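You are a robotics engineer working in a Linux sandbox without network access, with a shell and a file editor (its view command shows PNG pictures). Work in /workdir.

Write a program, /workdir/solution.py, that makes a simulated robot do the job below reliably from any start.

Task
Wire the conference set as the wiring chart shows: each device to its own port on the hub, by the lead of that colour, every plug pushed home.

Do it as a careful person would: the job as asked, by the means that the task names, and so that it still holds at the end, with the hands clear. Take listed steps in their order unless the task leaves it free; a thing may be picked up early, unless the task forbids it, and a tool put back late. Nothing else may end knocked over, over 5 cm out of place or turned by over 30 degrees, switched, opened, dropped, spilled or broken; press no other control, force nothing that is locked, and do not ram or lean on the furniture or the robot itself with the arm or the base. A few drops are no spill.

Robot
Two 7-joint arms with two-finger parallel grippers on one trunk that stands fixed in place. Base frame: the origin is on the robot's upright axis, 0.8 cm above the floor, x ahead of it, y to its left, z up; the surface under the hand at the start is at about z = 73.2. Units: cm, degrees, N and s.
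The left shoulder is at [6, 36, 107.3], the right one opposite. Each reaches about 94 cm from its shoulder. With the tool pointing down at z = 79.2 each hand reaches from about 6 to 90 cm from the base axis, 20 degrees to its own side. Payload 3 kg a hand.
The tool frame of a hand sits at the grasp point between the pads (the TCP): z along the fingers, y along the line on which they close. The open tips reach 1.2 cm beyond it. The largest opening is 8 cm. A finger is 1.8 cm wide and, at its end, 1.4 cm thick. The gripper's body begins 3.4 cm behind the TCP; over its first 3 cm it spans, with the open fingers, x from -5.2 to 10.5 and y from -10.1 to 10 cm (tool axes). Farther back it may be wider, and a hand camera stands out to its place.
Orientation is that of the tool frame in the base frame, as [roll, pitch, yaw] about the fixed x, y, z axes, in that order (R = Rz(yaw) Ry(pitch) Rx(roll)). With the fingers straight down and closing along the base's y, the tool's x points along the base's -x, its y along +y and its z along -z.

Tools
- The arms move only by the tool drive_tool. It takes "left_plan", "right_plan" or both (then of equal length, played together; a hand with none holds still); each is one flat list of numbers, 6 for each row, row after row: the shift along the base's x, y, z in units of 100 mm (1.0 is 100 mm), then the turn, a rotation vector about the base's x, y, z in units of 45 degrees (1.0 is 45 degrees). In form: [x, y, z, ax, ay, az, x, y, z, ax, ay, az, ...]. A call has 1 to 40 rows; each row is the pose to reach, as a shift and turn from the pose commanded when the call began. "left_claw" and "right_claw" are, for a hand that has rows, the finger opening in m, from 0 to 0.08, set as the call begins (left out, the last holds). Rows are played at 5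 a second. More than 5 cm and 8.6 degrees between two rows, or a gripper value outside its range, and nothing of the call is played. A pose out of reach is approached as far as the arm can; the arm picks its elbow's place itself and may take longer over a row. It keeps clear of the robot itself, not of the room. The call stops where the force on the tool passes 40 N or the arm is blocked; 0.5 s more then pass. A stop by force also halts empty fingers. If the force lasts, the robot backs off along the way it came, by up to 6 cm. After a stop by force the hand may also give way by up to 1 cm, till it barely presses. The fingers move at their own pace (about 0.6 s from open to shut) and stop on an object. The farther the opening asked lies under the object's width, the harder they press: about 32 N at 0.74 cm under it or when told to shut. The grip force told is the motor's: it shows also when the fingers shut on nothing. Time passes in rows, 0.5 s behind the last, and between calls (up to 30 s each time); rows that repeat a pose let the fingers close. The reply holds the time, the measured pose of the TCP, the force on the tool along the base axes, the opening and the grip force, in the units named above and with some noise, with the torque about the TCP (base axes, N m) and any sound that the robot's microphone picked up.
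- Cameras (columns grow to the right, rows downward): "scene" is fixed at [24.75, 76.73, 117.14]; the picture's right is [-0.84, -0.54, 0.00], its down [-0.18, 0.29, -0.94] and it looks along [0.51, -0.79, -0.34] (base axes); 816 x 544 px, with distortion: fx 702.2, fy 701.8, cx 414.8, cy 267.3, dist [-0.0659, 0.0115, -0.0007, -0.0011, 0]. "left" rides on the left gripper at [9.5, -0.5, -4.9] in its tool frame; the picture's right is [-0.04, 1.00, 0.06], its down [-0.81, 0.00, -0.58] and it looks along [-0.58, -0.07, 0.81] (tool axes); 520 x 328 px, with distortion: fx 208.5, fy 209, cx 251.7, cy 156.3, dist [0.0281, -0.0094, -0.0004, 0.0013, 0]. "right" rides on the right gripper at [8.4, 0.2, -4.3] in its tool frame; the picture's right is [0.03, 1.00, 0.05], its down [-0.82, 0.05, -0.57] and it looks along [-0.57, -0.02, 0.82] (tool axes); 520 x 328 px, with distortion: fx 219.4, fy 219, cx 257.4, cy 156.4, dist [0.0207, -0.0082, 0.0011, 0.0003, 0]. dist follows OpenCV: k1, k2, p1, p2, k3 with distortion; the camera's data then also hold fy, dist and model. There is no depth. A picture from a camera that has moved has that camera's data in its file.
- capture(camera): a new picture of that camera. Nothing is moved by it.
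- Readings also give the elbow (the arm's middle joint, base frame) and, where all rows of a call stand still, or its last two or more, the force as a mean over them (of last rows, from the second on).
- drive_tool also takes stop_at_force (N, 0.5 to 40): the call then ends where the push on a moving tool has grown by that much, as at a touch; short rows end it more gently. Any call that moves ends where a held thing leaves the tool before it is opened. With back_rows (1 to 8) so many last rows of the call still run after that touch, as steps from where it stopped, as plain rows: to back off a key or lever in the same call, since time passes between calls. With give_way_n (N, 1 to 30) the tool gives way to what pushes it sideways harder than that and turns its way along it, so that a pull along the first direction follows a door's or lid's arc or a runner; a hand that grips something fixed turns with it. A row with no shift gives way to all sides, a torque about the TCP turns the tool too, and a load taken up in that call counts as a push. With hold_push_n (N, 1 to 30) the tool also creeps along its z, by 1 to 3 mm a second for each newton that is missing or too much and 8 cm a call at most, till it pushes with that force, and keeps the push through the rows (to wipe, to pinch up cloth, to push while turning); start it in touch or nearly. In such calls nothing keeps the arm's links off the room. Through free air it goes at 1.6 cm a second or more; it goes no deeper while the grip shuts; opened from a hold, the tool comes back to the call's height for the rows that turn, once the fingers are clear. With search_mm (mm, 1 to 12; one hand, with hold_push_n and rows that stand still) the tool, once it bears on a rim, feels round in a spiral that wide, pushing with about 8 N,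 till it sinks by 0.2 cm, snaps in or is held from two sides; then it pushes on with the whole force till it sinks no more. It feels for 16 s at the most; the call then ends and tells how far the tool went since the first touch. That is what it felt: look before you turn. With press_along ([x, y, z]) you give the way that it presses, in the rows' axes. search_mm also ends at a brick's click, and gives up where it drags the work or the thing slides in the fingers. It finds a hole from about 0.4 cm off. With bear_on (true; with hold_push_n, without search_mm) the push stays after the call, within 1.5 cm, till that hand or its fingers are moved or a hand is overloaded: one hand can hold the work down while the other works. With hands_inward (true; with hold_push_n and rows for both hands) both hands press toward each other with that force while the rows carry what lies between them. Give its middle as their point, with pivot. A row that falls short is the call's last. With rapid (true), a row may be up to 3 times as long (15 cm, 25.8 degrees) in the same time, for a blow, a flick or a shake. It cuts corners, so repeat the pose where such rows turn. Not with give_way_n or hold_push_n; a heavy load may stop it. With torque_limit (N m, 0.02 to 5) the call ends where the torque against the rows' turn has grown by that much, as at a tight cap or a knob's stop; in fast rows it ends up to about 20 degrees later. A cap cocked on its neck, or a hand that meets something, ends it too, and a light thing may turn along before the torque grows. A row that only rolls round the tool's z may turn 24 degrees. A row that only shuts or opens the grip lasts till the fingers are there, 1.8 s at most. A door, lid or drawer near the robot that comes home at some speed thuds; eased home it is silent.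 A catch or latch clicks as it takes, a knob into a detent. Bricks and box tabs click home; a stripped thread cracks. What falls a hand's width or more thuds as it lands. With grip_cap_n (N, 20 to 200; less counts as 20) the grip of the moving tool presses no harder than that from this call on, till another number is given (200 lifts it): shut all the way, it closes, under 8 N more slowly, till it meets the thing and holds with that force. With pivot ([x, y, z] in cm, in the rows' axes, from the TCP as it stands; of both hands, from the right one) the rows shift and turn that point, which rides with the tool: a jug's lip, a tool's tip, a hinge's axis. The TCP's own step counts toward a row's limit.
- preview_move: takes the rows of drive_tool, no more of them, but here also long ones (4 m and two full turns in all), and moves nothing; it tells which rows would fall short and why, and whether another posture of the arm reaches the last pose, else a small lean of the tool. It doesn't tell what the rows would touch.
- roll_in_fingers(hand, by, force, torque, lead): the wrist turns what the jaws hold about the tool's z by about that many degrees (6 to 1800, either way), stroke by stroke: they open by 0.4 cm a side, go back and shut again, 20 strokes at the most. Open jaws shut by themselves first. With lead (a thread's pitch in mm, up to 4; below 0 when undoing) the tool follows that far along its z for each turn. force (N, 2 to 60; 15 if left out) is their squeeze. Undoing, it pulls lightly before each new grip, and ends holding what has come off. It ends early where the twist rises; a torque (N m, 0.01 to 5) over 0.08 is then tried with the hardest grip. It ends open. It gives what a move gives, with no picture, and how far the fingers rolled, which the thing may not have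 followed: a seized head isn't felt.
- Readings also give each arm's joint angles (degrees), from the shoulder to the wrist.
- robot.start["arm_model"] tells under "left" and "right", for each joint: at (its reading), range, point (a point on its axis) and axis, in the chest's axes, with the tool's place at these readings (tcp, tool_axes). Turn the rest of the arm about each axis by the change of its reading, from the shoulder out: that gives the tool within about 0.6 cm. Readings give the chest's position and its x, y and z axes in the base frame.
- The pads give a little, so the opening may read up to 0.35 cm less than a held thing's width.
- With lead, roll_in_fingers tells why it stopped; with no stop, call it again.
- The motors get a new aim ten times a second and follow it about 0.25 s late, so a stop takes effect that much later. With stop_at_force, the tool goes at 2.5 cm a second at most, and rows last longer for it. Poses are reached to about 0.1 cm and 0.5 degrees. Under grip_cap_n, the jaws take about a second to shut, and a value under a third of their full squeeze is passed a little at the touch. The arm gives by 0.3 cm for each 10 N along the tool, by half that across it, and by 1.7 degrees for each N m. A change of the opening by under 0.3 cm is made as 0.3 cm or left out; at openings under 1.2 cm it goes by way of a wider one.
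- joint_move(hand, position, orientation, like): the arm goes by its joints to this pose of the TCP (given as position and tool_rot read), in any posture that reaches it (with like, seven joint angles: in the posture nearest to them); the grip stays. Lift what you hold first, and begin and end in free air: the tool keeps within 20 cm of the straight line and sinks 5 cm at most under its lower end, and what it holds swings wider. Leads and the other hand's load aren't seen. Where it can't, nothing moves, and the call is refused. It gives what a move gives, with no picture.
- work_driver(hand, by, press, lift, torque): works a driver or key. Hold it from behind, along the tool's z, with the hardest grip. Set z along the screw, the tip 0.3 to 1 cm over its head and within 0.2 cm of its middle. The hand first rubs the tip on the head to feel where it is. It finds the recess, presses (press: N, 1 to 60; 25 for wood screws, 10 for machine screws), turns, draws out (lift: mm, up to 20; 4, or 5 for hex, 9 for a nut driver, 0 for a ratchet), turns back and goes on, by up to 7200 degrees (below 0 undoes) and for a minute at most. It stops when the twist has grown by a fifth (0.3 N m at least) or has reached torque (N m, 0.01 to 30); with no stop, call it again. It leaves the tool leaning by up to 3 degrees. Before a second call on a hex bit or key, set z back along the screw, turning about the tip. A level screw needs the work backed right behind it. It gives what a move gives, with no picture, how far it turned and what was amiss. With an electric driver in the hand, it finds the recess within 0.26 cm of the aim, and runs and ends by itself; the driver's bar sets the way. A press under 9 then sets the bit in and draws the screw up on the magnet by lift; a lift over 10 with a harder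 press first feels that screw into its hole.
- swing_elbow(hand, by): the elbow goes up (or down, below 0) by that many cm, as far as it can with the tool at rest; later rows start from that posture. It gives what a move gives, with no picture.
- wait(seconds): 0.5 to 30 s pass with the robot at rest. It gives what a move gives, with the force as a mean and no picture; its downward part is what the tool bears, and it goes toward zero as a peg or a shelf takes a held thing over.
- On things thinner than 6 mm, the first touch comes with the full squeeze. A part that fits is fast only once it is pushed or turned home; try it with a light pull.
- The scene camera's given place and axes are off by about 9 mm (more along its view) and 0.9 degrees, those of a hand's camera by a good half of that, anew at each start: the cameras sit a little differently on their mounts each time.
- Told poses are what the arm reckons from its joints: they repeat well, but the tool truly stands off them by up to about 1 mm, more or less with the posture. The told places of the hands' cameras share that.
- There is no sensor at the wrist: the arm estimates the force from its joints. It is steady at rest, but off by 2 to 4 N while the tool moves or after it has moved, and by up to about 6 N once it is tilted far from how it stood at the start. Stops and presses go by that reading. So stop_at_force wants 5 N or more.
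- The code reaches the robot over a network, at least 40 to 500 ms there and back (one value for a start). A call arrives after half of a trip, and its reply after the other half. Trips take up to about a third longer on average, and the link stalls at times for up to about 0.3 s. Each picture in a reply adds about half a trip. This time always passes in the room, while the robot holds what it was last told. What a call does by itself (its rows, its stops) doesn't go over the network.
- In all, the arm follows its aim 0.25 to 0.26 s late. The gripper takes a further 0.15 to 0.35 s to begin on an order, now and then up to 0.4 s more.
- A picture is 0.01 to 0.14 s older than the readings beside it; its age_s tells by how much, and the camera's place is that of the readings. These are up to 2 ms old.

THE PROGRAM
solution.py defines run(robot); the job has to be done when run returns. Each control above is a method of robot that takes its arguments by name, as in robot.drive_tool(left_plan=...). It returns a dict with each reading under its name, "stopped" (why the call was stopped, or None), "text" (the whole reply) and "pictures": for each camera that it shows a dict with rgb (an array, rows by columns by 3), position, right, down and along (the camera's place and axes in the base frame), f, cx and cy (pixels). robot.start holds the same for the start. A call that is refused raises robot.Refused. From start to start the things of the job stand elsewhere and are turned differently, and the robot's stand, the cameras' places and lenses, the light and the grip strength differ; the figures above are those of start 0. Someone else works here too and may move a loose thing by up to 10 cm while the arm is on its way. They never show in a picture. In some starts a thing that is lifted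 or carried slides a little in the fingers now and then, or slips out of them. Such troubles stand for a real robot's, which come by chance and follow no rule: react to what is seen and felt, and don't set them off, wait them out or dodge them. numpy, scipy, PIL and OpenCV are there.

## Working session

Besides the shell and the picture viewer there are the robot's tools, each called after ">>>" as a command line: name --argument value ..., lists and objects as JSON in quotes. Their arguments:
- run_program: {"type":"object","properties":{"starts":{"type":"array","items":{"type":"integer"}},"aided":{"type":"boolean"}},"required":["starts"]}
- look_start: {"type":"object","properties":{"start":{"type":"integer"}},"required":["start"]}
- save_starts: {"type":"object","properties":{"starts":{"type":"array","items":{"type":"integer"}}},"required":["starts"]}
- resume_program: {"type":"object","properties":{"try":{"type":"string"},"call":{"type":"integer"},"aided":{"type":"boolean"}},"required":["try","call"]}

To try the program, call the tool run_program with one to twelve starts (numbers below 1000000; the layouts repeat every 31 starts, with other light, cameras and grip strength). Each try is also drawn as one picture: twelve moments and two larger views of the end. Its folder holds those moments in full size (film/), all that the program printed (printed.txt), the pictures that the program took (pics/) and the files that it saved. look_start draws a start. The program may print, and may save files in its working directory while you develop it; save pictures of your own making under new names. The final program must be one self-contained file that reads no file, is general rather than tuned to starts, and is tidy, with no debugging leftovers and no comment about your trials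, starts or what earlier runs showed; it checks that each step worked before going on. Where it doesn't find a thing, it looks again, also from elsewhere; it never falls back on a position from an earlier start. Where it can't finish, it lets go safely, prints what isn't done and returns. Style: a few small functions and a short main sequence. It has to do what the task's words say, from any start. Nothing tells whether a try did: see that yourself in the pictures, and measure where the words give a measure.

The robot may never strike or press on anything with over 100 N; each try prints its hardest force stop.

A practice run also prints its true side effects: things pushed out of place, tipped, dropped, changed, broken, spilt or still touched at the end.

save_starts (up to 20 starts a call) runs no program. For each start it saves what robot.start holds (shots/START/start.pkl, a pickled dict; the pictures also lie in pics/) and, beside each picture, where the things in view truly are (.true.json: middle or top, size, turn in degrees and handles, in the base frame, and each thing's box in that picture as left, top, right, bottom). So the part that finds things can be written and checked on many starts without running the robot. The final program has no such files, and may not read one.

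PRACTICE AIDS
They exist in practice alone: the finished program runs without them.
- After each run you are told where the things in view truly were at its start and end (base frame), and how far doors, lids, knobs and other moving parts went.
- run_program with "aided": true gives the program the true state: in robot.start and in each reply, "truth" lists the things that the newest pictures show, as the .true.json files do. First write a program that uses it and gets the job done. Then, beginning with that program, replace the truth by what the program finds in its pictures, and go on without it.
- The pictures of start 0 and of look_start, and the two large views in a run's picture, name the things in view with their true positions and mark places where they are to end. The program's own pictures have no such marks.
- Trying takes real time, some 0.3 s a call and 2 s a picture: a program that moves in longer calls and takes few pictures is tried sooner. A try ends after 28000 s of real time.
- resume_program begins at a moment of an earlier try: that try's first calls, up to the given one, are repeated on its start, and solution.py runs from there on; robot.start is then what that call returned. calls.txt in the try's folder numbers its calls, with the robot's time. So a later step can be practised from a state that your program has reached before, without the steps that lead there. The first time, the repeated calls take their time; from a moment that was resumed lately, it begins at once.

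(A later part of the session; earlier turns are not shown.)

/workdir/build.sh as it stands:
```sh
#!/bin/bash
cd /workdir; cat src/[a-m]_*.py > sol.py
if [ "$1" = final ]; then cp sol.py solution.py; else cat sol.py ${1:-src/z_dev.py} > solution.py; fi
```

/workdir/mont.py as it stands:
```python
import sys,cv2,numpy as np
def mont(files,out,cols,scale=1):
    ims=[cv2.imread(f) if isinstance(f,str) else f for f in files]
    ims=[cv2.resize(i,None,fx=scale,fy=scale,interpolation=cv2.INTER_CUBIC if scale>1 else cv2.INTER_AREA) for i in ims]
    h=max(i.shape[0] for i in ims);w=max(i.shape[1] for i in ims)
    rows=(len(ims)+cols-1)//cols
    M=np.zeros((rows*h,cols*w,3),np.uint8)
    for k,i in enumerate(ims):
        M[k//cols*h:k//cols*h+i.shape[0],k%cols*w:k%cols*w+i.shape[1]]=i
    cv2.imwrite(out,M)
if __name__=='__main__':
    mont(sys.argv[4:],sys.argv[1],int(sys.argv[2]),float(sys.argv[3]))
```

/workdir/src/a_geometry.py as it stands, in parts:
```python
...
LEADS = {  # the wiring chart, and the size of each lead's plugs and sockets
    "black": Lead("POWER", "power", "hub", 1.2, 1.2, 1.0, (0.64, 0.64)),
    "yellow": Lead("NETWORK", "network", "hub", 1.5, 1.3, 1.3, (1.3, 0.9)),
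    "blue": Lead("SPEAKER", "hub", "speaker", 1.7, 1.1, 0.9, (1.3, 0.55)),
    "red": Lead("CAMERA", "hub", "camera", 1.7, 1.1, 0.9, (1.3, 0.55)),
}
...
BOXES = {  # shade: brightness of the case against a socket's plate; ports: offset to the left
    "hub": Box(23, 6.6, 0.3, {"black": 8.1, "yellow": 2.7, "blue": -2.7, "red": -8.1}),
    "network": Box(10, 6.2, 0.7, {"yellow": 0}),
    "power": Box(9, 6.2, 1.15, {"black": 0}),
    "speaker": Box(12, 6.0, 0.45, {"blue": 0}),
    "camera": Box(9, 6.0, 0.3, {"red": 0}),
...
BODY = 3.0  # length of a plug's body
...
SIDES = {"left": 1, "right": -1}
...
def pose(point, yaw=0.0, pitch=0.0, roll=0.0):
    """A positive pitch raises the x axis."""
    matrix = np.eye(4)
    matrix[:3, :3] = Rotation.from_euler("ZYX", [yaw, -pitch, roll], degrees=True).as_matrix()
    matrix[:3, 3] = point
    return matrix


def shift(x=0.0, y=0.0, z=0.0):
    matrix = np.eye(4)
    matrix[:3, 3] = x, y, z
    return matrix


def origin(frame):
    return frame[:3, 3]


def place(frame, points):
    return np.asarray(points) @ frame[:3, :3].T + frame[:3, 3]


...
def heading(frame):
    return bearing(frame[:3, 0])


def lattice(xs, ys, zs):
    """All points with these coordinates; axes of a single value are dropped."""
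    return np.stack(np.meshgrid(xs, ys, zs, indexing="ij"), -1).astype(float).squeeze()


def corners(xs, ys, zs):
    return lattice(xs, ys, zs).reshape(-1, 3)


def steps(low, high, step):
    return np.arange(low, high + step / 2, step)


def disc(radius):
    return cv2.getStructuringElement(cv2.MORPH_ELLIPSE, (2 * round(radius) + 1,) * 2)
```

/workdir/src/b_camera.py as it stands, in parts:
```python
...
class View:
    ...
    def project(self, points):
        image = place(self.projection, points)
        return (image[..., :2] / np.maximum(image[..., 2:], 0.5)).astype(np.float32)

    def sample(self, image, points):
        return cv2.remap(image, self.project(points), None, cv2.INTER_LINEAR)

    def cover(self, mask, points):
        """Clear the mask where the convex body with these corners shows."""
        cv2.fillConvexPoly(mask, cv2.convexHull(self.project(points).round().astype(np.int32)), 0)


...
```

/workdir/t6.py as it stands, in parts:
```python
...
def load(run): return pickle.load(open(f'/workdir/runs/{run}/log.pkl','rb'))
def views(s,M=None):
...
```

View /workdir/tmp/a.png

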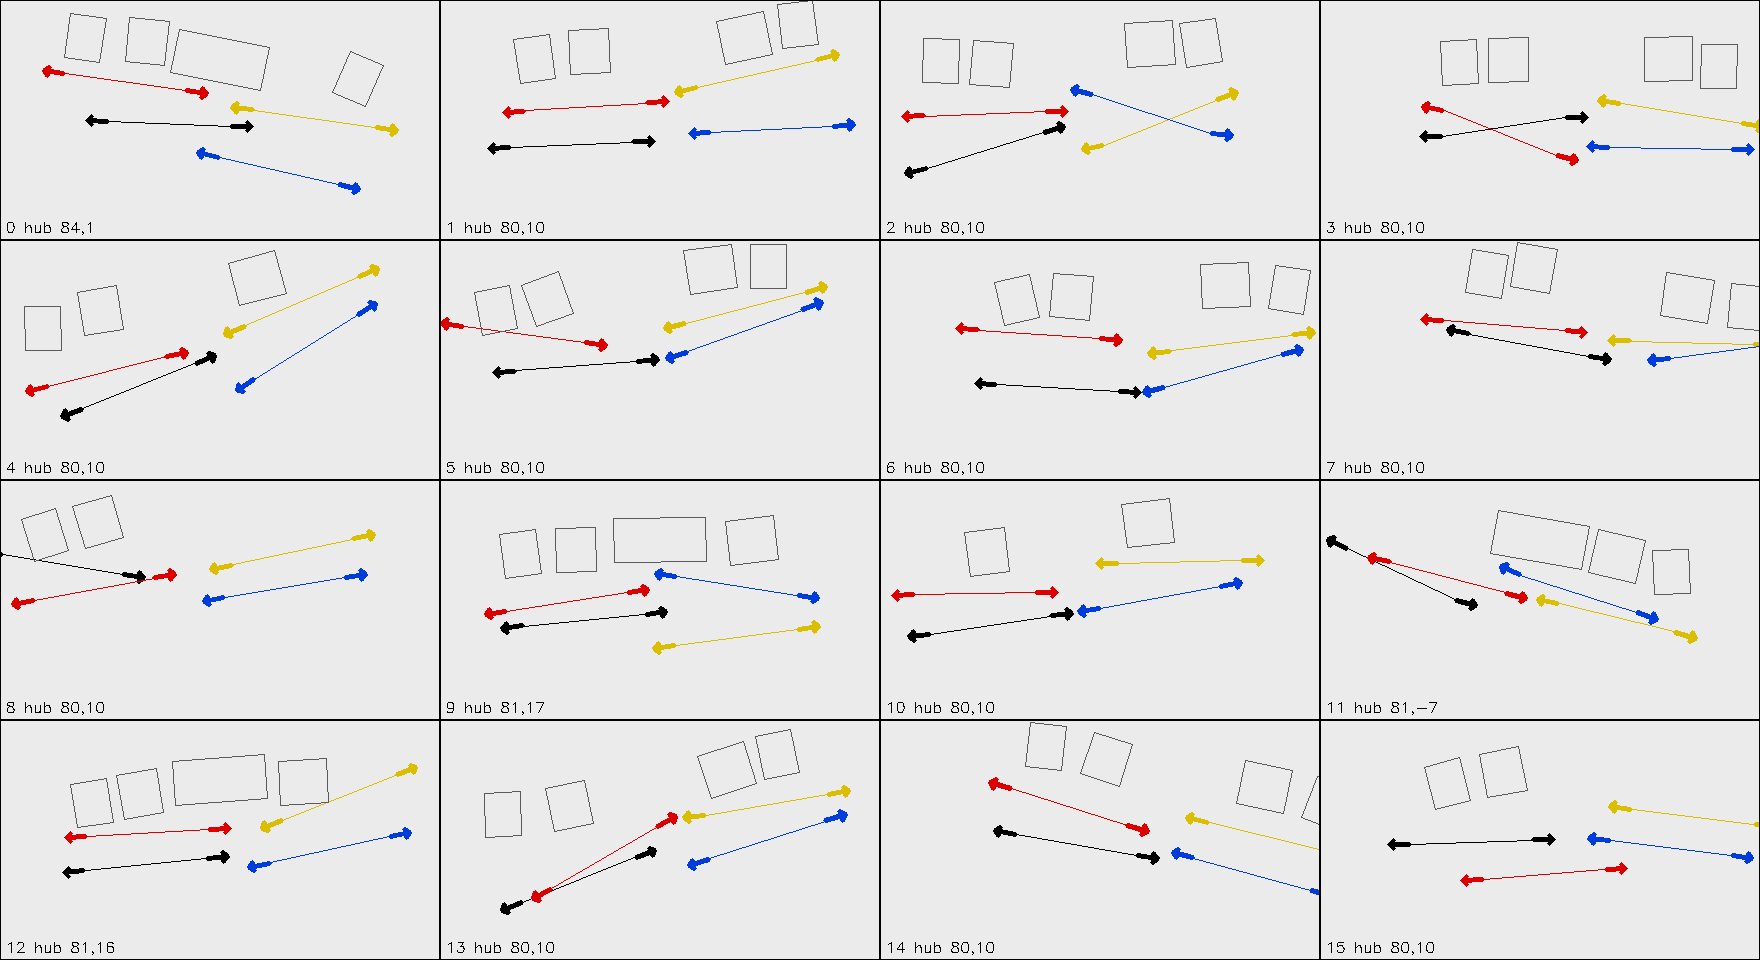

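View /workdir/tmp/b.png

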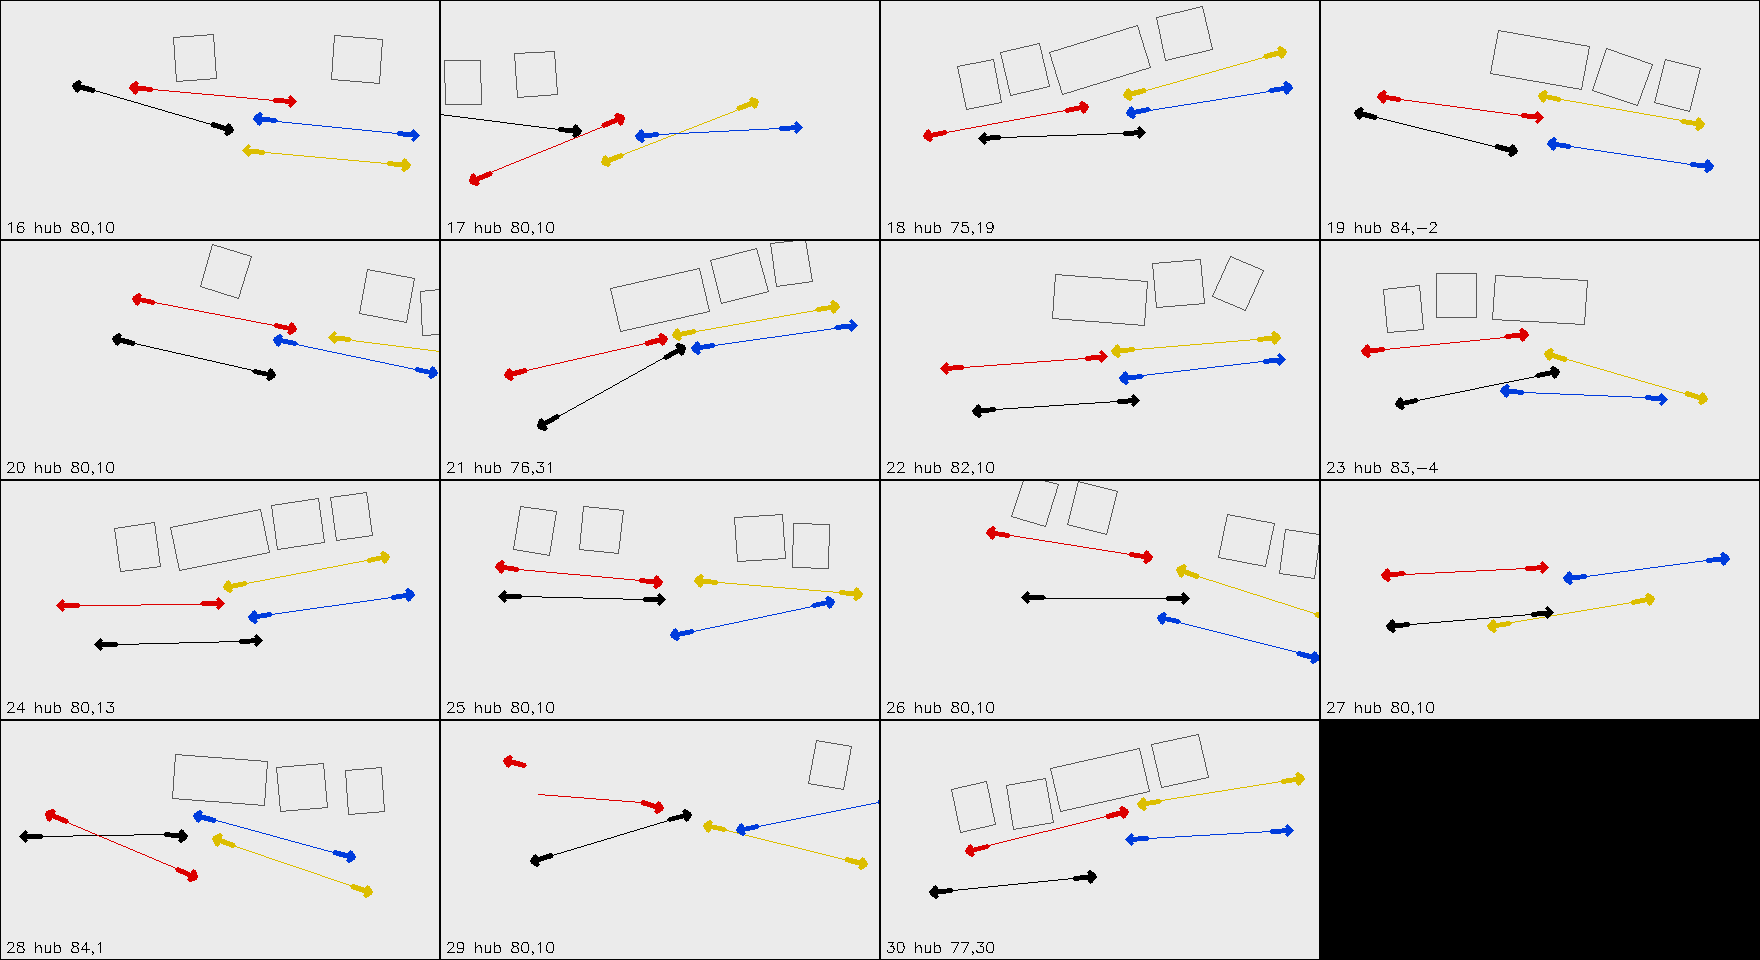

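```bash
cd /workdir && cat > src/d_leads.py <<'E'

# ---------------------------------------------------------------- finding the table and the leads

CELL = 0.15
GRID = lattice(steps(0, 34, CELL), steps(-62, 62, CELL), 0.45)


def find_desk(views, guess):
    """The table's front edge: the strongest straight change of colour near the guess."""
    strip, best = lattice(steps(-14, 14, 0.25), steps(-40, 40, 1), 0), (guess, 0.0)
    for yaw in steps(-24, 24, 0.5):
        frame, change = guess @ pose((0, 0, 0), yaw), 0
        for view in views:
            seen = view.sample(view.seen, place(frame, strip)) > 0.99
            light = np.log(view.sample(view.rgb, place(frame, strip)) + 6)
            change += (np.clip(light[3:] - light[:-3], -0.3, 0.3) * (seen[3:] & seen[:-3])[..., None]).sum(1)
        strength = norm(change, axis=1)
        if strength.max() > best[1]:
            best = frame @ shift(strip[strength.argmax(), 0, 0] + 0.4), strength.max()
    return best[0]


def lead_colours(rgb, seen):
    """Where a top view shows each lead's colour, judged against the table round about."""
    rgb = cv2.GaussianBlur(rgb, (0, 0), 0.7)
    table = cv2.medianBlur(np.where(seen[..., None], rgb, np.median(rgb[seen], axis=0)).astype(np.uint8), 51)
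    red, green, blue = cv2.split(np.log((rgb + 6) / (table + 6.0)))
    light = np.log(rgb[..., :2].max(2) * seen + 6)
    dark = cv2.morphologyEx(light, cv2.MORPH_BLACKHAT, disc(1.2 / CELL))
    masks = {"red": red - green > 0.4, "blue": blue - red > np.maximum(0.45, -0.9 * green)}
    other = cv2.dilate((masks["red"] | masks["blue"]).astype(np.uint8), disc(1)) > 0
    masks["yellow"] = (2 * red - green - blue > 0.36) & ~other
    masks["black"] = (dark > 0.5) & ~other & ~masks["yellow"]
    return masks


class Survey:
    """A map of the leads on the table, put together from several views."""

    def __init__(self, views, desk, solids):
        self.desk, self.views, self.points = desk, views, place(desk, GRID)
        self.masks = {colour: np.zeros(GRID.shape[:2], bool) for colour in LEADS}
        nearest = np.full(GRID.shape[:2], np.inf)
        for view in views:
            free = view.seen.copy()
            for frame, *extent in solids:
                view.cover(free, place(frame, corners(*extent)))
            seen = view.sample(cv2.erode(free, disc(2)), self.points) > 0.99
            distance = np.where(seen, norm(self.points - origin(view.camera), axis=2), np.inf)
            for colour, mask in lead_colours(view.sample(view.rgb, self.points), seen).items():
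                self.masks[colour] = np.where(distance < nearest, mask, self.masks[colour])
            nearest = np.minimum(nearest, distance)
        self.hidden = np.isinf(nearest)
        for colour, mask in self.masks.items():
            _, labels, stats, _ = cv2.connectedComponentsWithStats(mask.astype(np.uint8))
            self.masks[colour] = mask & (stats[labels, cv2.CC_STAT_AREA] * CELL ** 2 > 0.5)

    def others(self, colour):
        return np.any([mask for other, mask in self.masks.items() if other != colour], axis=0)

    def plugs(self, colour):
        """Poses of what looks like a plug of this colour with its cable, the likeliest first."""
        lead, span = LEADS[colour], steps(-4.2, 4.2, CELL)
        image = np.where(self.masks[colour], 1, 0.4 * (self.others(colour) | self.hidden)).astype(np.float32)
        yaws, scores = steps(0, 350, 10), []
        for yaw in yaws:
            x, y, _ = np.moveaxis(place(pose((0, 0, 0), -yaw), lattice(span, span, 0)), -1, 0)
            edge = np.maximum(abs(x) - BODY / 2, abs(y) - lead.width / 2)
            tail = (abs(y) < 0.3) & (abs(x) > BODY / 2) & (abs(x) < 4)
            parts = ((1, edge < 0), (-1, (edge > 0.25) & (edge < 0.7) & (abs(y) > 0.6)),
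                     (0.3, tail & (x < 0)), (-0.3, tail & (x > 0)))
            scores.append(cv2.filter2D(image, -1, sum(weight * part / part.sum() for weight, part in parts)))
        score, turn, found = np.max(scores, axis=0), np.argmax(scores, axis=0), []
        while score.max() > 0.6:
            cell = np.unravel_index(score.argmax(), score.shape)
            found.append((self.desk @ pose((*GRID[cell][:2], lead.height / 2), yaws[turn[cell]]), score.max()))
            score[norm(GRID - GRID[cell], axis=2) < 3] = 0
        return found

E
cat > t7.py <<'E'
from t6 import *
from mont import mont
MM=pickle.load(open('tmp/mounts.pkl','rb'))
COL={'red':(0,0,220),'black':(0,0,0),'yellow':(0,190,220),'blue':(220,60,0)}
def solids(B): return [(T,(-.3,11),(-BOXES[n].width/2-.3,BOXES[n].width/2+.3),(0,BOXES[n].height)) for n,T in B.items()]
def draw(sv):
    im=np.full(GRID.shape[:2]+(3,),255,np.uint8); im[sv.hidden]=200
    for c,m in sv.masks.items(): im[m]=COL[c]
    return im[::-1,::-1].copy()
def tplugs(PL,c): return [pose(t['centre'],t['yaw']+90)@shift((1-LEADS[c].tip)/2) for t in PL if c in t['name']]
if __name__=='__main__':
  ims=[]
  for s in S:
    V,B,PL=views(s,MM[s]); t=time.time()
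    D=find_desk([V['cal',h][k] for h in SIDES for k in (1,2,3)],shift(52,10,74))
    hub=B['hub']; o=place(inv(D),origin(hub)); D=D@shift(0,o[1],o[2])
    sv=Survey(V['top','left']+V['top','right'],D,solids(B)); ims.append(draw(sv))
    out=[]
    for c in LEADS:
        P=sv.plugs(c); TP=tplugs(PL,c); r=[]
        for p,sc in P[:3]:
            E=min((inv(T)@p for T in TP),key=lambda E:norm(origin(E)))
            r.append('%.2f(%.1f,%.0f)'%(sc,norm(origin(E)),heading(E)))
        out.append(c[:3]+' '+' '.join(r))
    print(s,'hub x %.1f'%o[0],' | '.join(out),'%.0fs'%(time.time()-t))
  mont(ims,'tmp/a.png',2)
E
./build.sh && python3 t7.py
```

```text
1 hub x 23.1 bla 1.15(0.5,5) 1.14(0.3,5) 0.88(2.6,175) | yel 1.14(0.3,4) 0.96(0.7,-6) 0.66(3.1,-176) | blu 1.21(0.5,4) 1.16(0.4,4) 0.63(2.5,174) | red 1.22(0.3,3) 1.16(0.1,3) 0.61(2.7,173) 2s
2 hub x 23.4 bla 1.18(0.5,-3) 1.15(0.2,-3) 0.75(2.6,177) | yel 1.21(0.3,2) 1.19(0.2,2) 0.64(2.9,-178) | blu 1.22(0.4,-1) 1.18(0.3,-1) 0.60(2.7,-171) | red 1.23(0.3,2) 1.19(0.4,2) 2s
3 hub x 24.4 bla 1.11(0.2,-3) 1.08(0.3,-4) 0.67(2.9,-172) | yel 1.19(0.2,-2) 1.18(0.4,-3) 0.65(3.0,-172) | blu 1.25(0.4,-1) 1.21(0.5,-1) 0.66(2.7,170) | red 1.19(0.1,2) 1.11(0.1,3) 2s
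5 hub x 25.2 bla 1.20(0.2,4) 1.16(0.3,4) 0.77(2.7,174) | yel 1.11(0.6,3) 1.11(0.3,3) 0.72(2.6,-167) | blu 1.21(0.4,-2) 1.21(0.3,-2) | red 1.13(0.2,6) 2s
7 hub x 21.8 bla 1.20(0.4,1) 1.20(0.2,3) 0.75(23.1,-167) | yel 1.06(0.5,2) 0.98(0.1,2) 0.73(4.3,172) | blu 1.16(0.3,-6) | red 1.24(0.3,6) 1.17(0.3,-5) 0.69(3.0,-174) 2s
11 hub x 24.6 bla 1.14(0.2,4) 1.14(0.8,3) 0.79(2.3,172) | yel 1.20(0.2,-1) 1.16(0.3,6) 0.64(2.8,-174) | blu 1.18(0.2,-2) 1.09(0.1,3) | red 1.21(0.4,1) 1.13(0.2,3) 2s
14 hub x 22.9 bla 1.22(0.5,-2) 1.22(0.1,-2) 0.93(20.1,-172) | yel 1.13(0.2,2) 1.09(0.1,1) 0.74(2.8,-178) | blu 1.23(0.3,3) 1.21(0.4,3) 0.66(2.7,174) | red 1.22(0.5,-4) 1.17(0.1,-3) 0.60(2.9,-174) 2s
17 hub x 24.8 bla 1.07(0.1,1) | yel 1.22(0.2,2) 1.19(0.3,3) 0.67(4.1,-177) | blu 1.24(0.3,1) 1.21(0.3,-1) | red 1.18(0.3,2) 1.17(0.1,1) 2s
20 hub x 22.0 bla 1.23(0.2,2) 1.19(0.4,1) 0.88(47.0,172) | yel 1.10(0.3,-5) 0.82(0.4,-5) 0.62(3.0,176) | blu 1.22(0.2,1) 1.21(0.1,0) | red 1.28(0.2,-1) 1.19(0.1,-1) 0.64(2.8,180) 2s
21 hub x 21.4 bla 1.17(0.2,3) 1.13(0.3,4) 0.78(2.9,174) | yel 1.13(0.3,2) 0.96(0.1,2) 0.67(4.3,-178) | blu 1.20(0.3,4) 1.17(0.3,-6) | red 1.23(0.4,-1) 1.23(0.2,-1) 0.61(2.8,179) 2s
22 hub x 22.9 bla 1.22(0.1,1) 1.18(0.3,1) 0.75(17.2,171) | yel 1.16(0.4,-0) 1.14(0.2,-0) 0.72(3.0,180) | blu 1.22(0.3,-2) 1.21(0.1,-2) | red 1.20(0.2,1) 1.20(0.3,1) 2s
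29 hub x 25.2 bla 1.13(0.3,3) 1.07(0.2,3) 0.92(35.4,-18) | yel 1.24(0.2,4) 1.17(0.4,3) 0.71(2.7,-176) | blu 1.24(0.3,-3) 1.21(0.5,6) 0.62(2.6,-174) | red 1.17(0.2,7) 0.76(0.5,6) 2s
```

View /workdir/tmp/a.png

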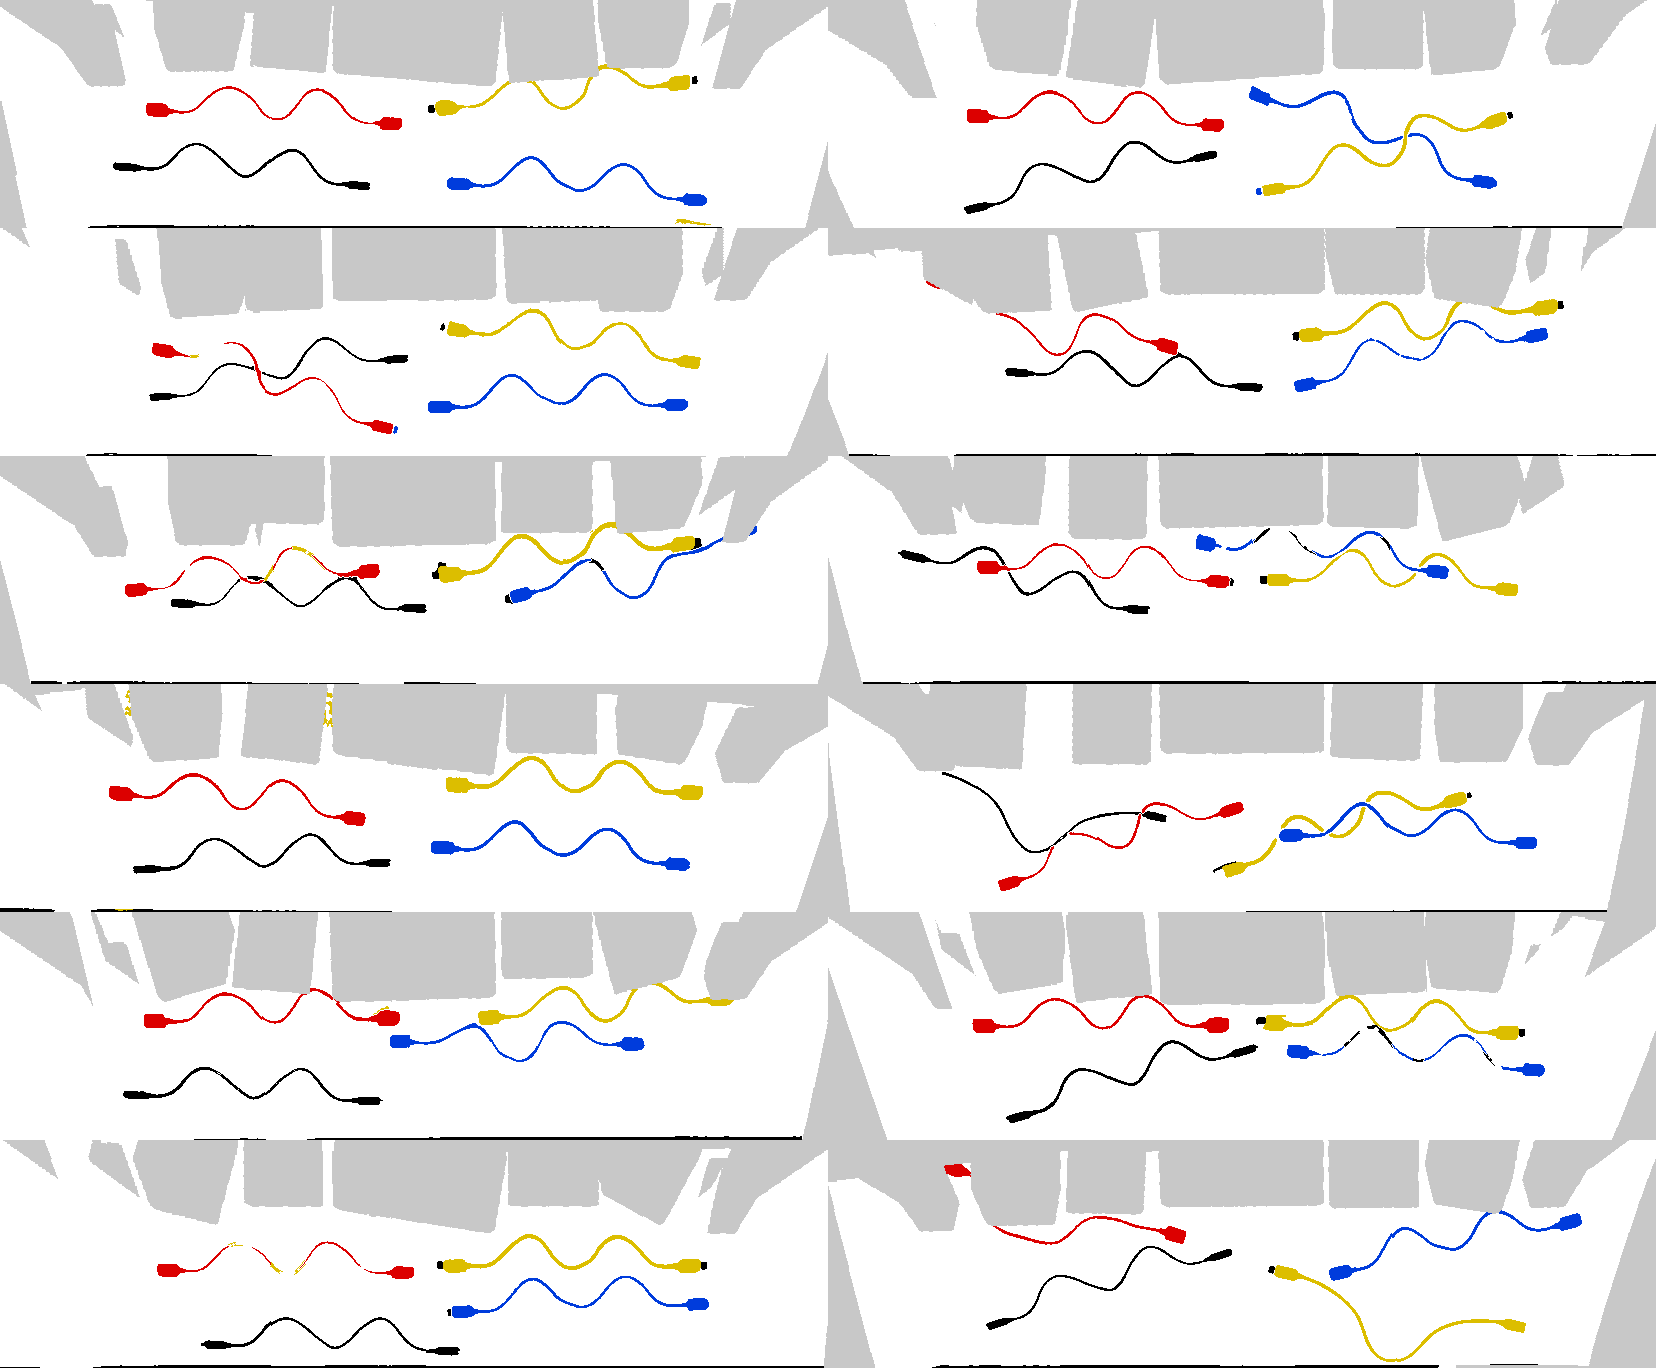

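```bash
cd /workdir && python3 - <<'E'
from t6 import *
from mont import mont
L=load('005_start0')
print([(t,c) for t,c,r in L])
ims=[cv2.cvtColor(np.clip(r['pictures'][c]['rgb'][::-1,::-1].astype(float)*1.6,0,255).astype(np.uint8),cv2.COLOR_RGB2BGR)[:200,130:390] for t,c,r in L if c in SIDES and t in('at','grip','pre','in')]
mont(ims[:12],'tmp/a.png',4,1.8)
E
```

```text
[('', 'scene'), ('above', 'right'), ('at', 'right'), ('grip', 'right'), ('lift', 'right'), ('pre', 'right'), ('pre', 'right'), ('', 'scene'), ('', 'scene'), ('in', 'right'), ('open', 'right'), ('after', 'right'), ('', 'scene'), ('', 'scene'), ('above', 'right'), ('at', 'right'), ('grip', 'right'), ('lift', 'right'), ('pre', 'right'), ('pre', 'right'), ('', 'scene'), ('', 'scene'), ('in', 'right'), ('open', 'right'), ('after', 'right'), ('', 'scene'), ('', 'scene'), ('above', 'left'), ('at', 'left'), ('grip', 'left'), ('lift', 'left'), ('pre', 'left'), ('pre', 'left'), ('', 'scene'), ('', 'scene'), ('in', 'left'), ('open', 'left'), ('after', 'left'), ('', 'scene'), ('', 'scene'), ('above', 'left'), ('at', 'left'), ('grip', 'left'), ('lift', 'left'), ('pre', 'left'), ('pre', 'left'), ('', 'scene'), ('', 'scene'), ('in', 'left'), ('open', 'left'), ('after', 'left'), ('', 'scene'), ('', 'scene')]
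```

View /workdir/tmp/a.png

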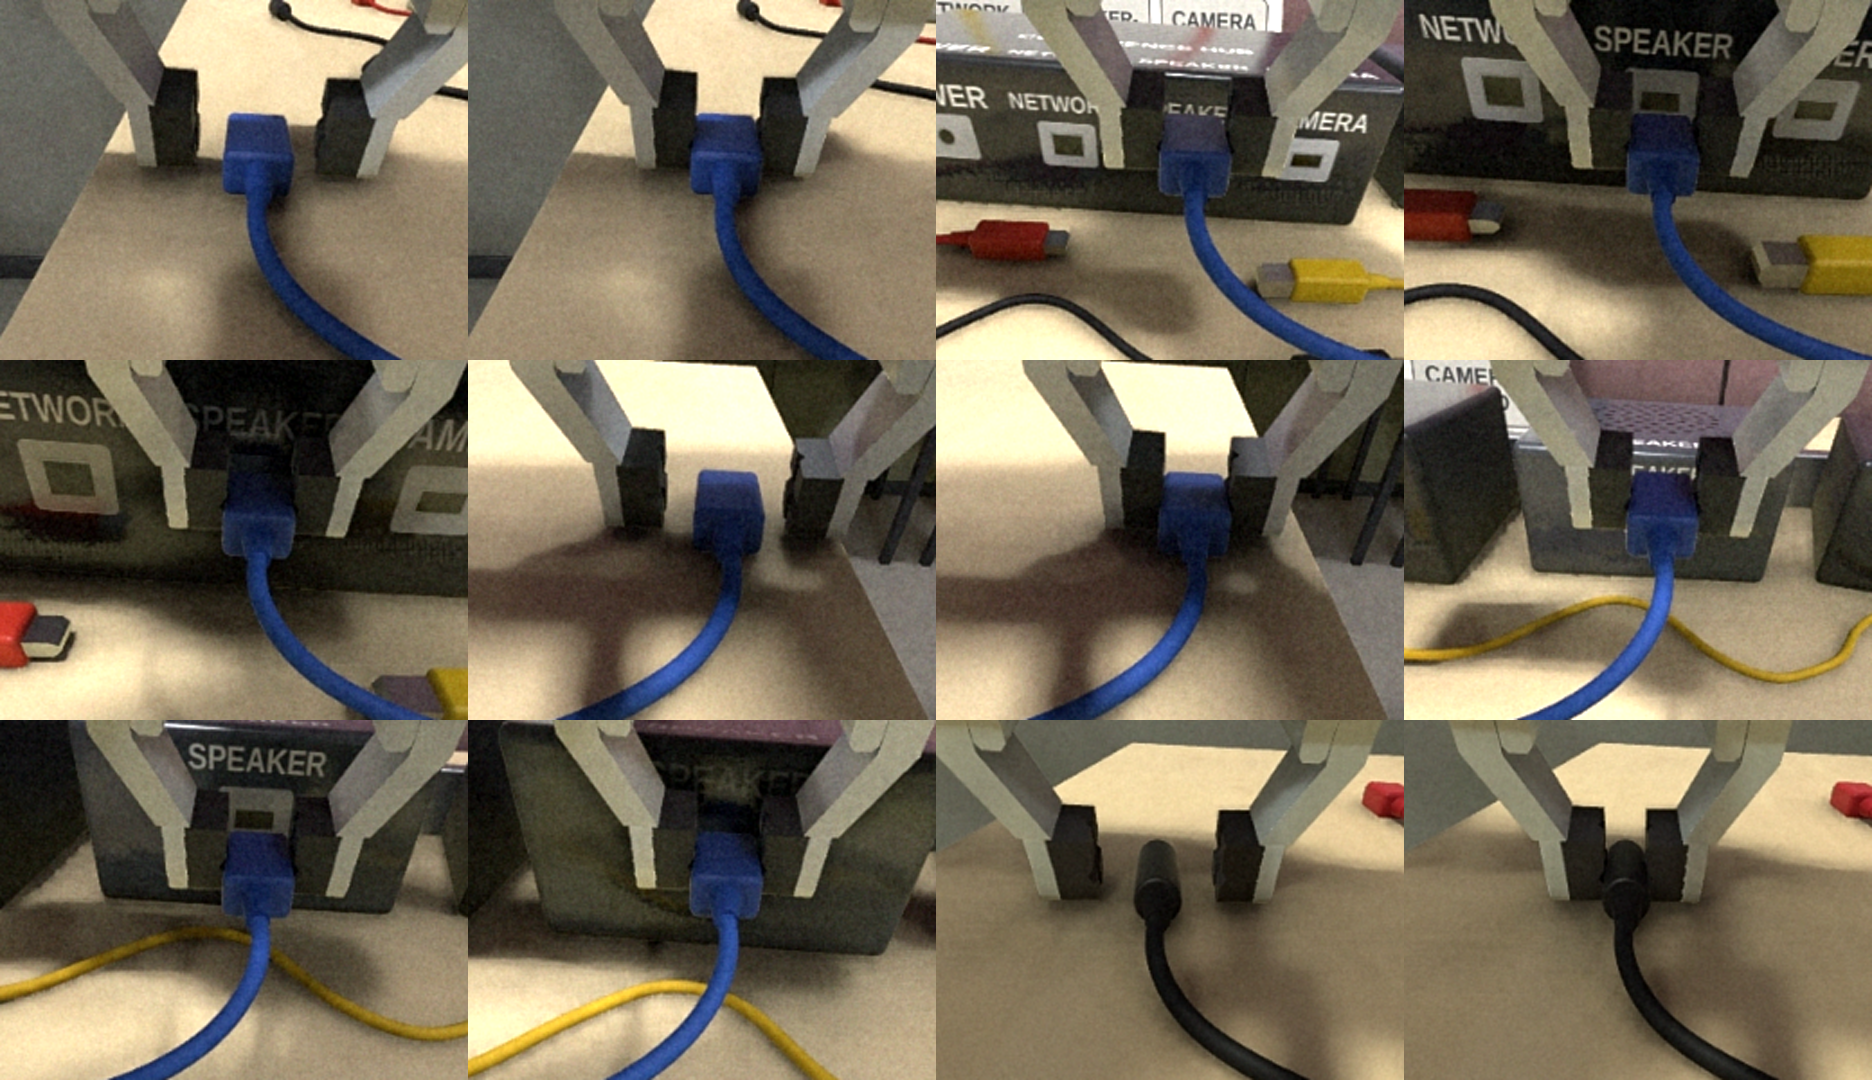

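```bash
cd /workdir && python3 - <<'E'
import re
s=open('src/d_leads.py').read()
s=s.replace("steps(0, 34, CELL)","steps(0.7, 34, CELL)")
a=s.index("def lead_colours"); b=s.index("class Survey")
s=s[:a]+'''def lead_colours(rgb, seen):
    """Where a top view shows each lead's colour, judged against the table round about."""
    def peaks(strength, least):
        return (strength > least) & (strength > 0.4 * cv2.dilate(strength, disc(4)))

    rgb = cv2.GaussianBlur(rgb, (0, 0), 0.7)
    table = cv2.medianBlur(np.where(seen[..., None], rgb, np.median(rgb[seen], axis=0)).astype(np.uint8), 51)
    red, green, blue = cv2.split(np.log((rgb + 3) / (table + 3.0)))
    dark = cv2.morphologyEx(np.log(rgb[..., :2].max(2) * seen + 3), cv2.MORPH_BLACKHAT, disc(1.2 / CELL))
    masks = {"red": peaks(red - green, np.maximum(0.22, 0.7 * (green - blue))),
             "blue": peaks(blue - red, np.maximum(0.4, -0.8 * green))}
    other = cv2.dilate((masks["red"] | masks["blue"]).astype(np.uint8), disc(1)) > 0
    masks["yellow"] = peaks(red - blue, np.maximum(0.3, 2 * (red - green))) & ~other
    masks["black"] = peaks(dark, 0.5) & ~other & ~masks["yellow"]
    return masks


'''+s[b:]
s=s.replace("parts = ((1, edge < 0), (-1,","parts = ((1, (edge < 0) & (abs(y) > 0.25)), (-1,").replace("axis=2) < 3] = 0","axis=2) < 5] = 0")
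s+='''
TINTS = {"red": (1, -1, 0), "blue": (-1, 0, 1), "yellow": (2, 0, -2), "black": (0, -1, 0)}


def plug_outline(view, colour, frame):
    """Points on the body's outline, in the plug's frame, and their outward normals in the picture."""
    lead = LEADS[colour]
    half = np.array([BODY, lead.width, lead.height]) / 2
    if colour == "black":
        turns = np.radians(steps(0, 340, 20))
        shape = np.array([(x, np.cos(turn), np.sin(turn)) for x in (-1, 1) for turn in turns])
        shape = np.concatenate([shape * (half - bevel) for bevel in ((0.08, 0, 0), (0, 0.08, 0.08))])
    else:
        shape = np.concatenate([corners(*[(-1, 1)] * 3) * (half - bevel) for bevel in 0.08 * (1 - np.eye(3))])
    pixels = view.project(place(frame, shape))
    hull, points, normals = cv2.convexHull(pixels, returnPoints=False).ravel(), [], []
    for a, b in zip(hull, np.roll(hull, -1)):
        side = pixels[b] - pixels[a]
        count = round(min(norm(side), 60) / 2)
        points += [shape[a] + (k + 0.5) / count * (shape[b] - shape[a]) for k in range(count)]
        normals += [np.array([side[1], -side[0]]) / max(norm(side), 1)] * count
    return np.reshape(points, (-1, 3)), np.reshape(normals, (-1, 2))


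def plug_edges(view, colour, frame, reach):
    """For each outline point in sight, the nearest clear edge of that colour and its clearness."""
    points, normals = plug_outline(view, colour, frame)
    reach = max(2.0, reach * view.lens[0, 0] / norm(origin(frame) - origin(view.camera)))
    offsets = steps(-reach - 2.5, reach + 2.5, 0.5)
    pixels = view.project(place(frame, points))
    lines = (pixels[:, None] + offsets[:, None] * normals[:, None]).astype(np.float32)
    rgb = cv2.remap(cv2.GaussianBlur(view.rgb, (0, 0), 0.8), lines, None, cv2.INTER_CUBIC)
    tint = np.log(np.maximum(rgb, 0) + 4) @ TINTS[colour]
    clear = np.clip((tint[:, :-10] - tint[:, 10:] - 0.15) / 0.3, 0, 1)
    strength = clear * norm(np.gradient(np.sqrt(np.maximum(rgb, 0)), axis=1), axis=2)[:, 5:-5]
    best = (strength * (1 - 0.5 * (offsets[5:-5] / reach) ** 2)).argmax(1)
    weights = strength ** 2 * (abs(np.arange(strength.shape[1]) - best[:, None]) <= 3) + 1e-12
    edges = pixels + normals * (weights @ offsets[5:-5] / weights.sum(1))[:, None]
    clear = clear[np.arange(len(best)), best]
    seen = cv2.remap(view.seen, (edges + 2 * normals)[None].astype(np.float32), None, cv2.INTER_NEAREST)[0] > 0
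    used = seen if colour == "black" else seen | (clear > 0.5)
    return points[used], normals[used], edges[used], clear[used]


def fit_plug(views, colour, guess, spread, reach):
    """Fit the body's outline: the plug's pose and the share of the outline that is confirmed.

    `spread` is the guess's uncertainty in x, y, z, yaw, pitch and roll.
    """
    def misses(x):
        frame = guess @ pose(x[:3] * spread[:3], *x[3:] * spread[3:])
        return np.concatenate([((view.project(place(frame, points)) - edges) * normals).sum(1)
                               for view, (points, normals, edges, _) in zip(views, found)])

    x, frame = np.zeros(6), guess
    for share in (1, 1, 0.6, 0.4, 0.2, 0.1, 0.1):
        found = [plug_edges(view, colour, frame, share * reach) for view in views]
        clear = np.concatenate([sighting[3] for sighting in found])
        if clear.sum() < 6:
            return guess, 0.0
        for tolerance in np.array([8, 4, 2, 2]) * share + 0.5:
            slopes = np.array([misses(x + step) - misses(x - step) for step in 0.1 * np.eye(6)]).T / 0.2
            weight = 0.5 * clear / (1 + (misses(x) / tolerance) ** 2) / tolerance ** 2
            x = x - np.linalg.solve(weight * slopes.T @ slopes + np.eye(6), weight * slopes.T @ misses(x) + x)
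        frame = guess @ pose(x[:3] * spread[:3], *x[3:] * spread[3:])
    return frame, np.mean(clear * (abs(misses(x)) < 1.2))

'''
open('src/d_leads.py','w').write(s)
E
cat > t8.py <<'E'
from t7 import *
def full(T): return '%s %s'%(origin(T),Rotation.from_matrix(T[:3,:3]).as_euler('ZYX',degrees=True).round(1)*[1,-1,1])
def overlay(view,c,T,half=45,k=3):
    im=np.clip(view.rgb*1.6,0,255).astype(np.uint8)[...,::-1]; p=view.project(origin(T)).round().astype(int)
    im=cv2.resize(cv2.getRectSubPix(im.copy(),(2*half+1,)*2,tuple(map(float,p))),None,fx=k,fy=k,interpolation=cv2.INTER_CUBIC)
    for q in view.project(place(T,plug_outline(view,c,T)[0])): cv2.circle(im,tuple(((q-p+half+.5)*k).astype(int)),1,(0,255,0),-1)
    return im[::-1,::-1]
if __name__=='__main__':
  E=[];ims=[]
  for s in S:
    V,B,PL=views(s,MM[s])
    D=find_desk([V['cal',h][k] for h in SIDES for k in (1,2,3)],shift(52,10,74))
    hub=B['hub']; o=place(inv(D),origin(hub)); D=D@shift(0,o[1],o[2]); vs=V['top','left']+V['top','right']
    sv=Survey(vs,D,solids(B)); out=[]; ims.append(draw(sv))
    for c in LEADS:
        TP=tplugs(PL,c); r=[]
        for p,sc in sv.plugs(c)[:3]:
            v=sorted(vs,key=lambda v:norm(origin(v.camera)-origin(p)))[:1]
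            T,q=fit_plug(v,c,p,(1,1,.05,10,2,1),.6)
            e=min((inv(G)@T for G in TP),key=lambda E:norm(origin(E)))
            r.append('%.2f/%.2f(%.1f,%.0f)'%(sc,q,norm(origin(e)),heading(e)))
            if norm(origin(e))<1: E.append([*origin(e),heading(e)])
        out.append(c[:3]+' '+' '.join(r))
    print(s,' | '.join(out))
  print(np.mean(E,0),np.std(E,0),np.abs(E).max(0)); mont(ims,'tmp/a.png',3,.7)
E
./build.sh && python3 t8.py
```

```text
1 bla 1.11/0.93(0.1,1) 1.08/0.93(0.1,1) 0.65/0.37(13.6,-135) | yel 1.15/0.94(0.1,1) 0.97/0.99(0.2,-2) 0.77/0.62(9.8,84) | blu 1.18/0.94(0.1,1) 1.13/0.93(0.2,0) | red 1.22/0.93(0.1,-0) 1.21/0.96(0.1,1)
2 bla 1.09/0.91(0.0,-1) 1.06/0.92(0.1,-0) 0.63/0.42(13.8,-133) | yel 1.20/0.95(0.1,1) 1.17/1.00(0.1,1) 0.72/0.55(23.1,81) | blu 1.22/0.98(0.1,-3) 1.14/0.96(0.1,0) | red 1.24/0.97(0.1,0) 1.18/0.97(0.1,0)
3 bla 1.12/0.93(0.1,0) 0.96/0.93(0.1,0) | yel 1.20/0.96(0.2,-3) 1.18/1.00(0.2,0) 0.63/0.31(7.5,45) | blu 1.25/0.96(0.1,0) 1.21/0.94(0.1,0) | red 1.20/0.96(0.1,0) 1.16/0.95(0.1,0)
5 bla 1.13/0.95(0.1,1) 1.08/0.88(0.1,1) 0.63/0.38(13.7,-42) | yel 1.20/0.92(0.2,0) 1.11/0.99(0.1,-1) 0.62/0.38(4.5,173) | blu 1.21/0.97(0.1,-1) 1.19/0.96(0.1,1) | red 1.13/0.93(0.1,1)
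7 bla 1.21/0.92(0.2,0) 1.16/0.90(0.0,1) | yel 1.11/0.94(0.2,1) 1.00/0.95(0.2,-2) 0.64/0.36(5.0,157) | blu 1.13/0.96(0.1,-0) | red 1.26/0.93(0.2,3) 1.19/0.97(0.1,-2) 0.63/0.41(17.2,155)
11 bla 1.09/0.91(0.1,1) 1.05/0.97(0.2,-0) 0.65/0.31(6.9,-54) | yel 1.23/1.00(0.1,0) 1.16/1.00(0.1,1) | blu 1.16/0.96(0.2,-1) 1.12/1.00(0.0,-0) | red 1.22/0.97(0.1,1) 1.16/0.98(0.1,2)
14 bla 1.21/0.91(0.2,-0) 1.16/0.94(0.1,0) | yel 1.25/0.95(0.1,3) 1.16/0.95(0.1,-0) 0.71/0.53(10.4,110) | blu 1.19/0.96(0.1,-0) 1.15/0.96(0.1,-0) | red 1.22/0.97(0.1,-2) 1.18/0.95(0.1,2)
17 bla 1.03/0.86(0.0,-0) | yel 1.18/0.91(0.3,-4) 1.16/1.00(0.1,-0) 0.64/0.42(4.8,158) | blu 1.23/0.93(0.1,1) 1.20/0.95(0.2,-1) | red 1.19/0.95(0.0,2) 1.18/0.94(0.1,-1)
20 bla 1.16/0.94(0.1,-0) 1.12/0.88(0.1,0) | yel 1.10/0.94(0.1,0) 0.74/0.61(0.2,1) | blu 1.23/0.98(0.1,0) 1.22/0.96(0.1,-0) | red 1.28/0.93(0.1,1) 1.21/0.96(0.1,-0)
21 bla 1.09/0.92(0.0,-0) 1.09/0.94(0.0,0) 0.63/0.41(4.5,164) | yel 1.19/1.00(0.1,1) 1.08/0.94(0.1,-2) 0.65/0.34(8.4,45) | blu 1.20/0.95(0.1,2) 1.16/0.98(0.1,-1) | red 1.26/0.96(0.1,-1) 1.25/0.96(0.1,-2)
22 bla 1.21/0.91(0.2,0) 1.15/0.93(0.1,-1) 0.62/0.41(12.5,169) | yel 1.24/1.00(0.1,-1) 1.22/1.00(0.1,-1) 0.65/0.39(8.2,45) | blu 1.22/0.97(0.2,-0) 1.19/0.97(0.1,-0) | red 1.27/0.98(0.1,0) 1.22/0.98(0.1,3) 0.61/0.32(8.2,-47)
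29 bla 1.08/0.94(0.0,0) 1.03/0.92(0.1,-0) | yel 1.23/0.98(0.1,0) 1.13/1.00(0.1,0) 0.62/0.36(5.4,166) | blu 1.24/0.95(0.1,-1) 1.19/0.95(0.2,3) | red 1.18/0.94(0.1,-0) 0.69/0.83(0.2,6)
[-0.01 -0.   -0.    0.15] [0.08 0.07 0.05 1.33] [0.33 0.22 0.16 5.89]
```

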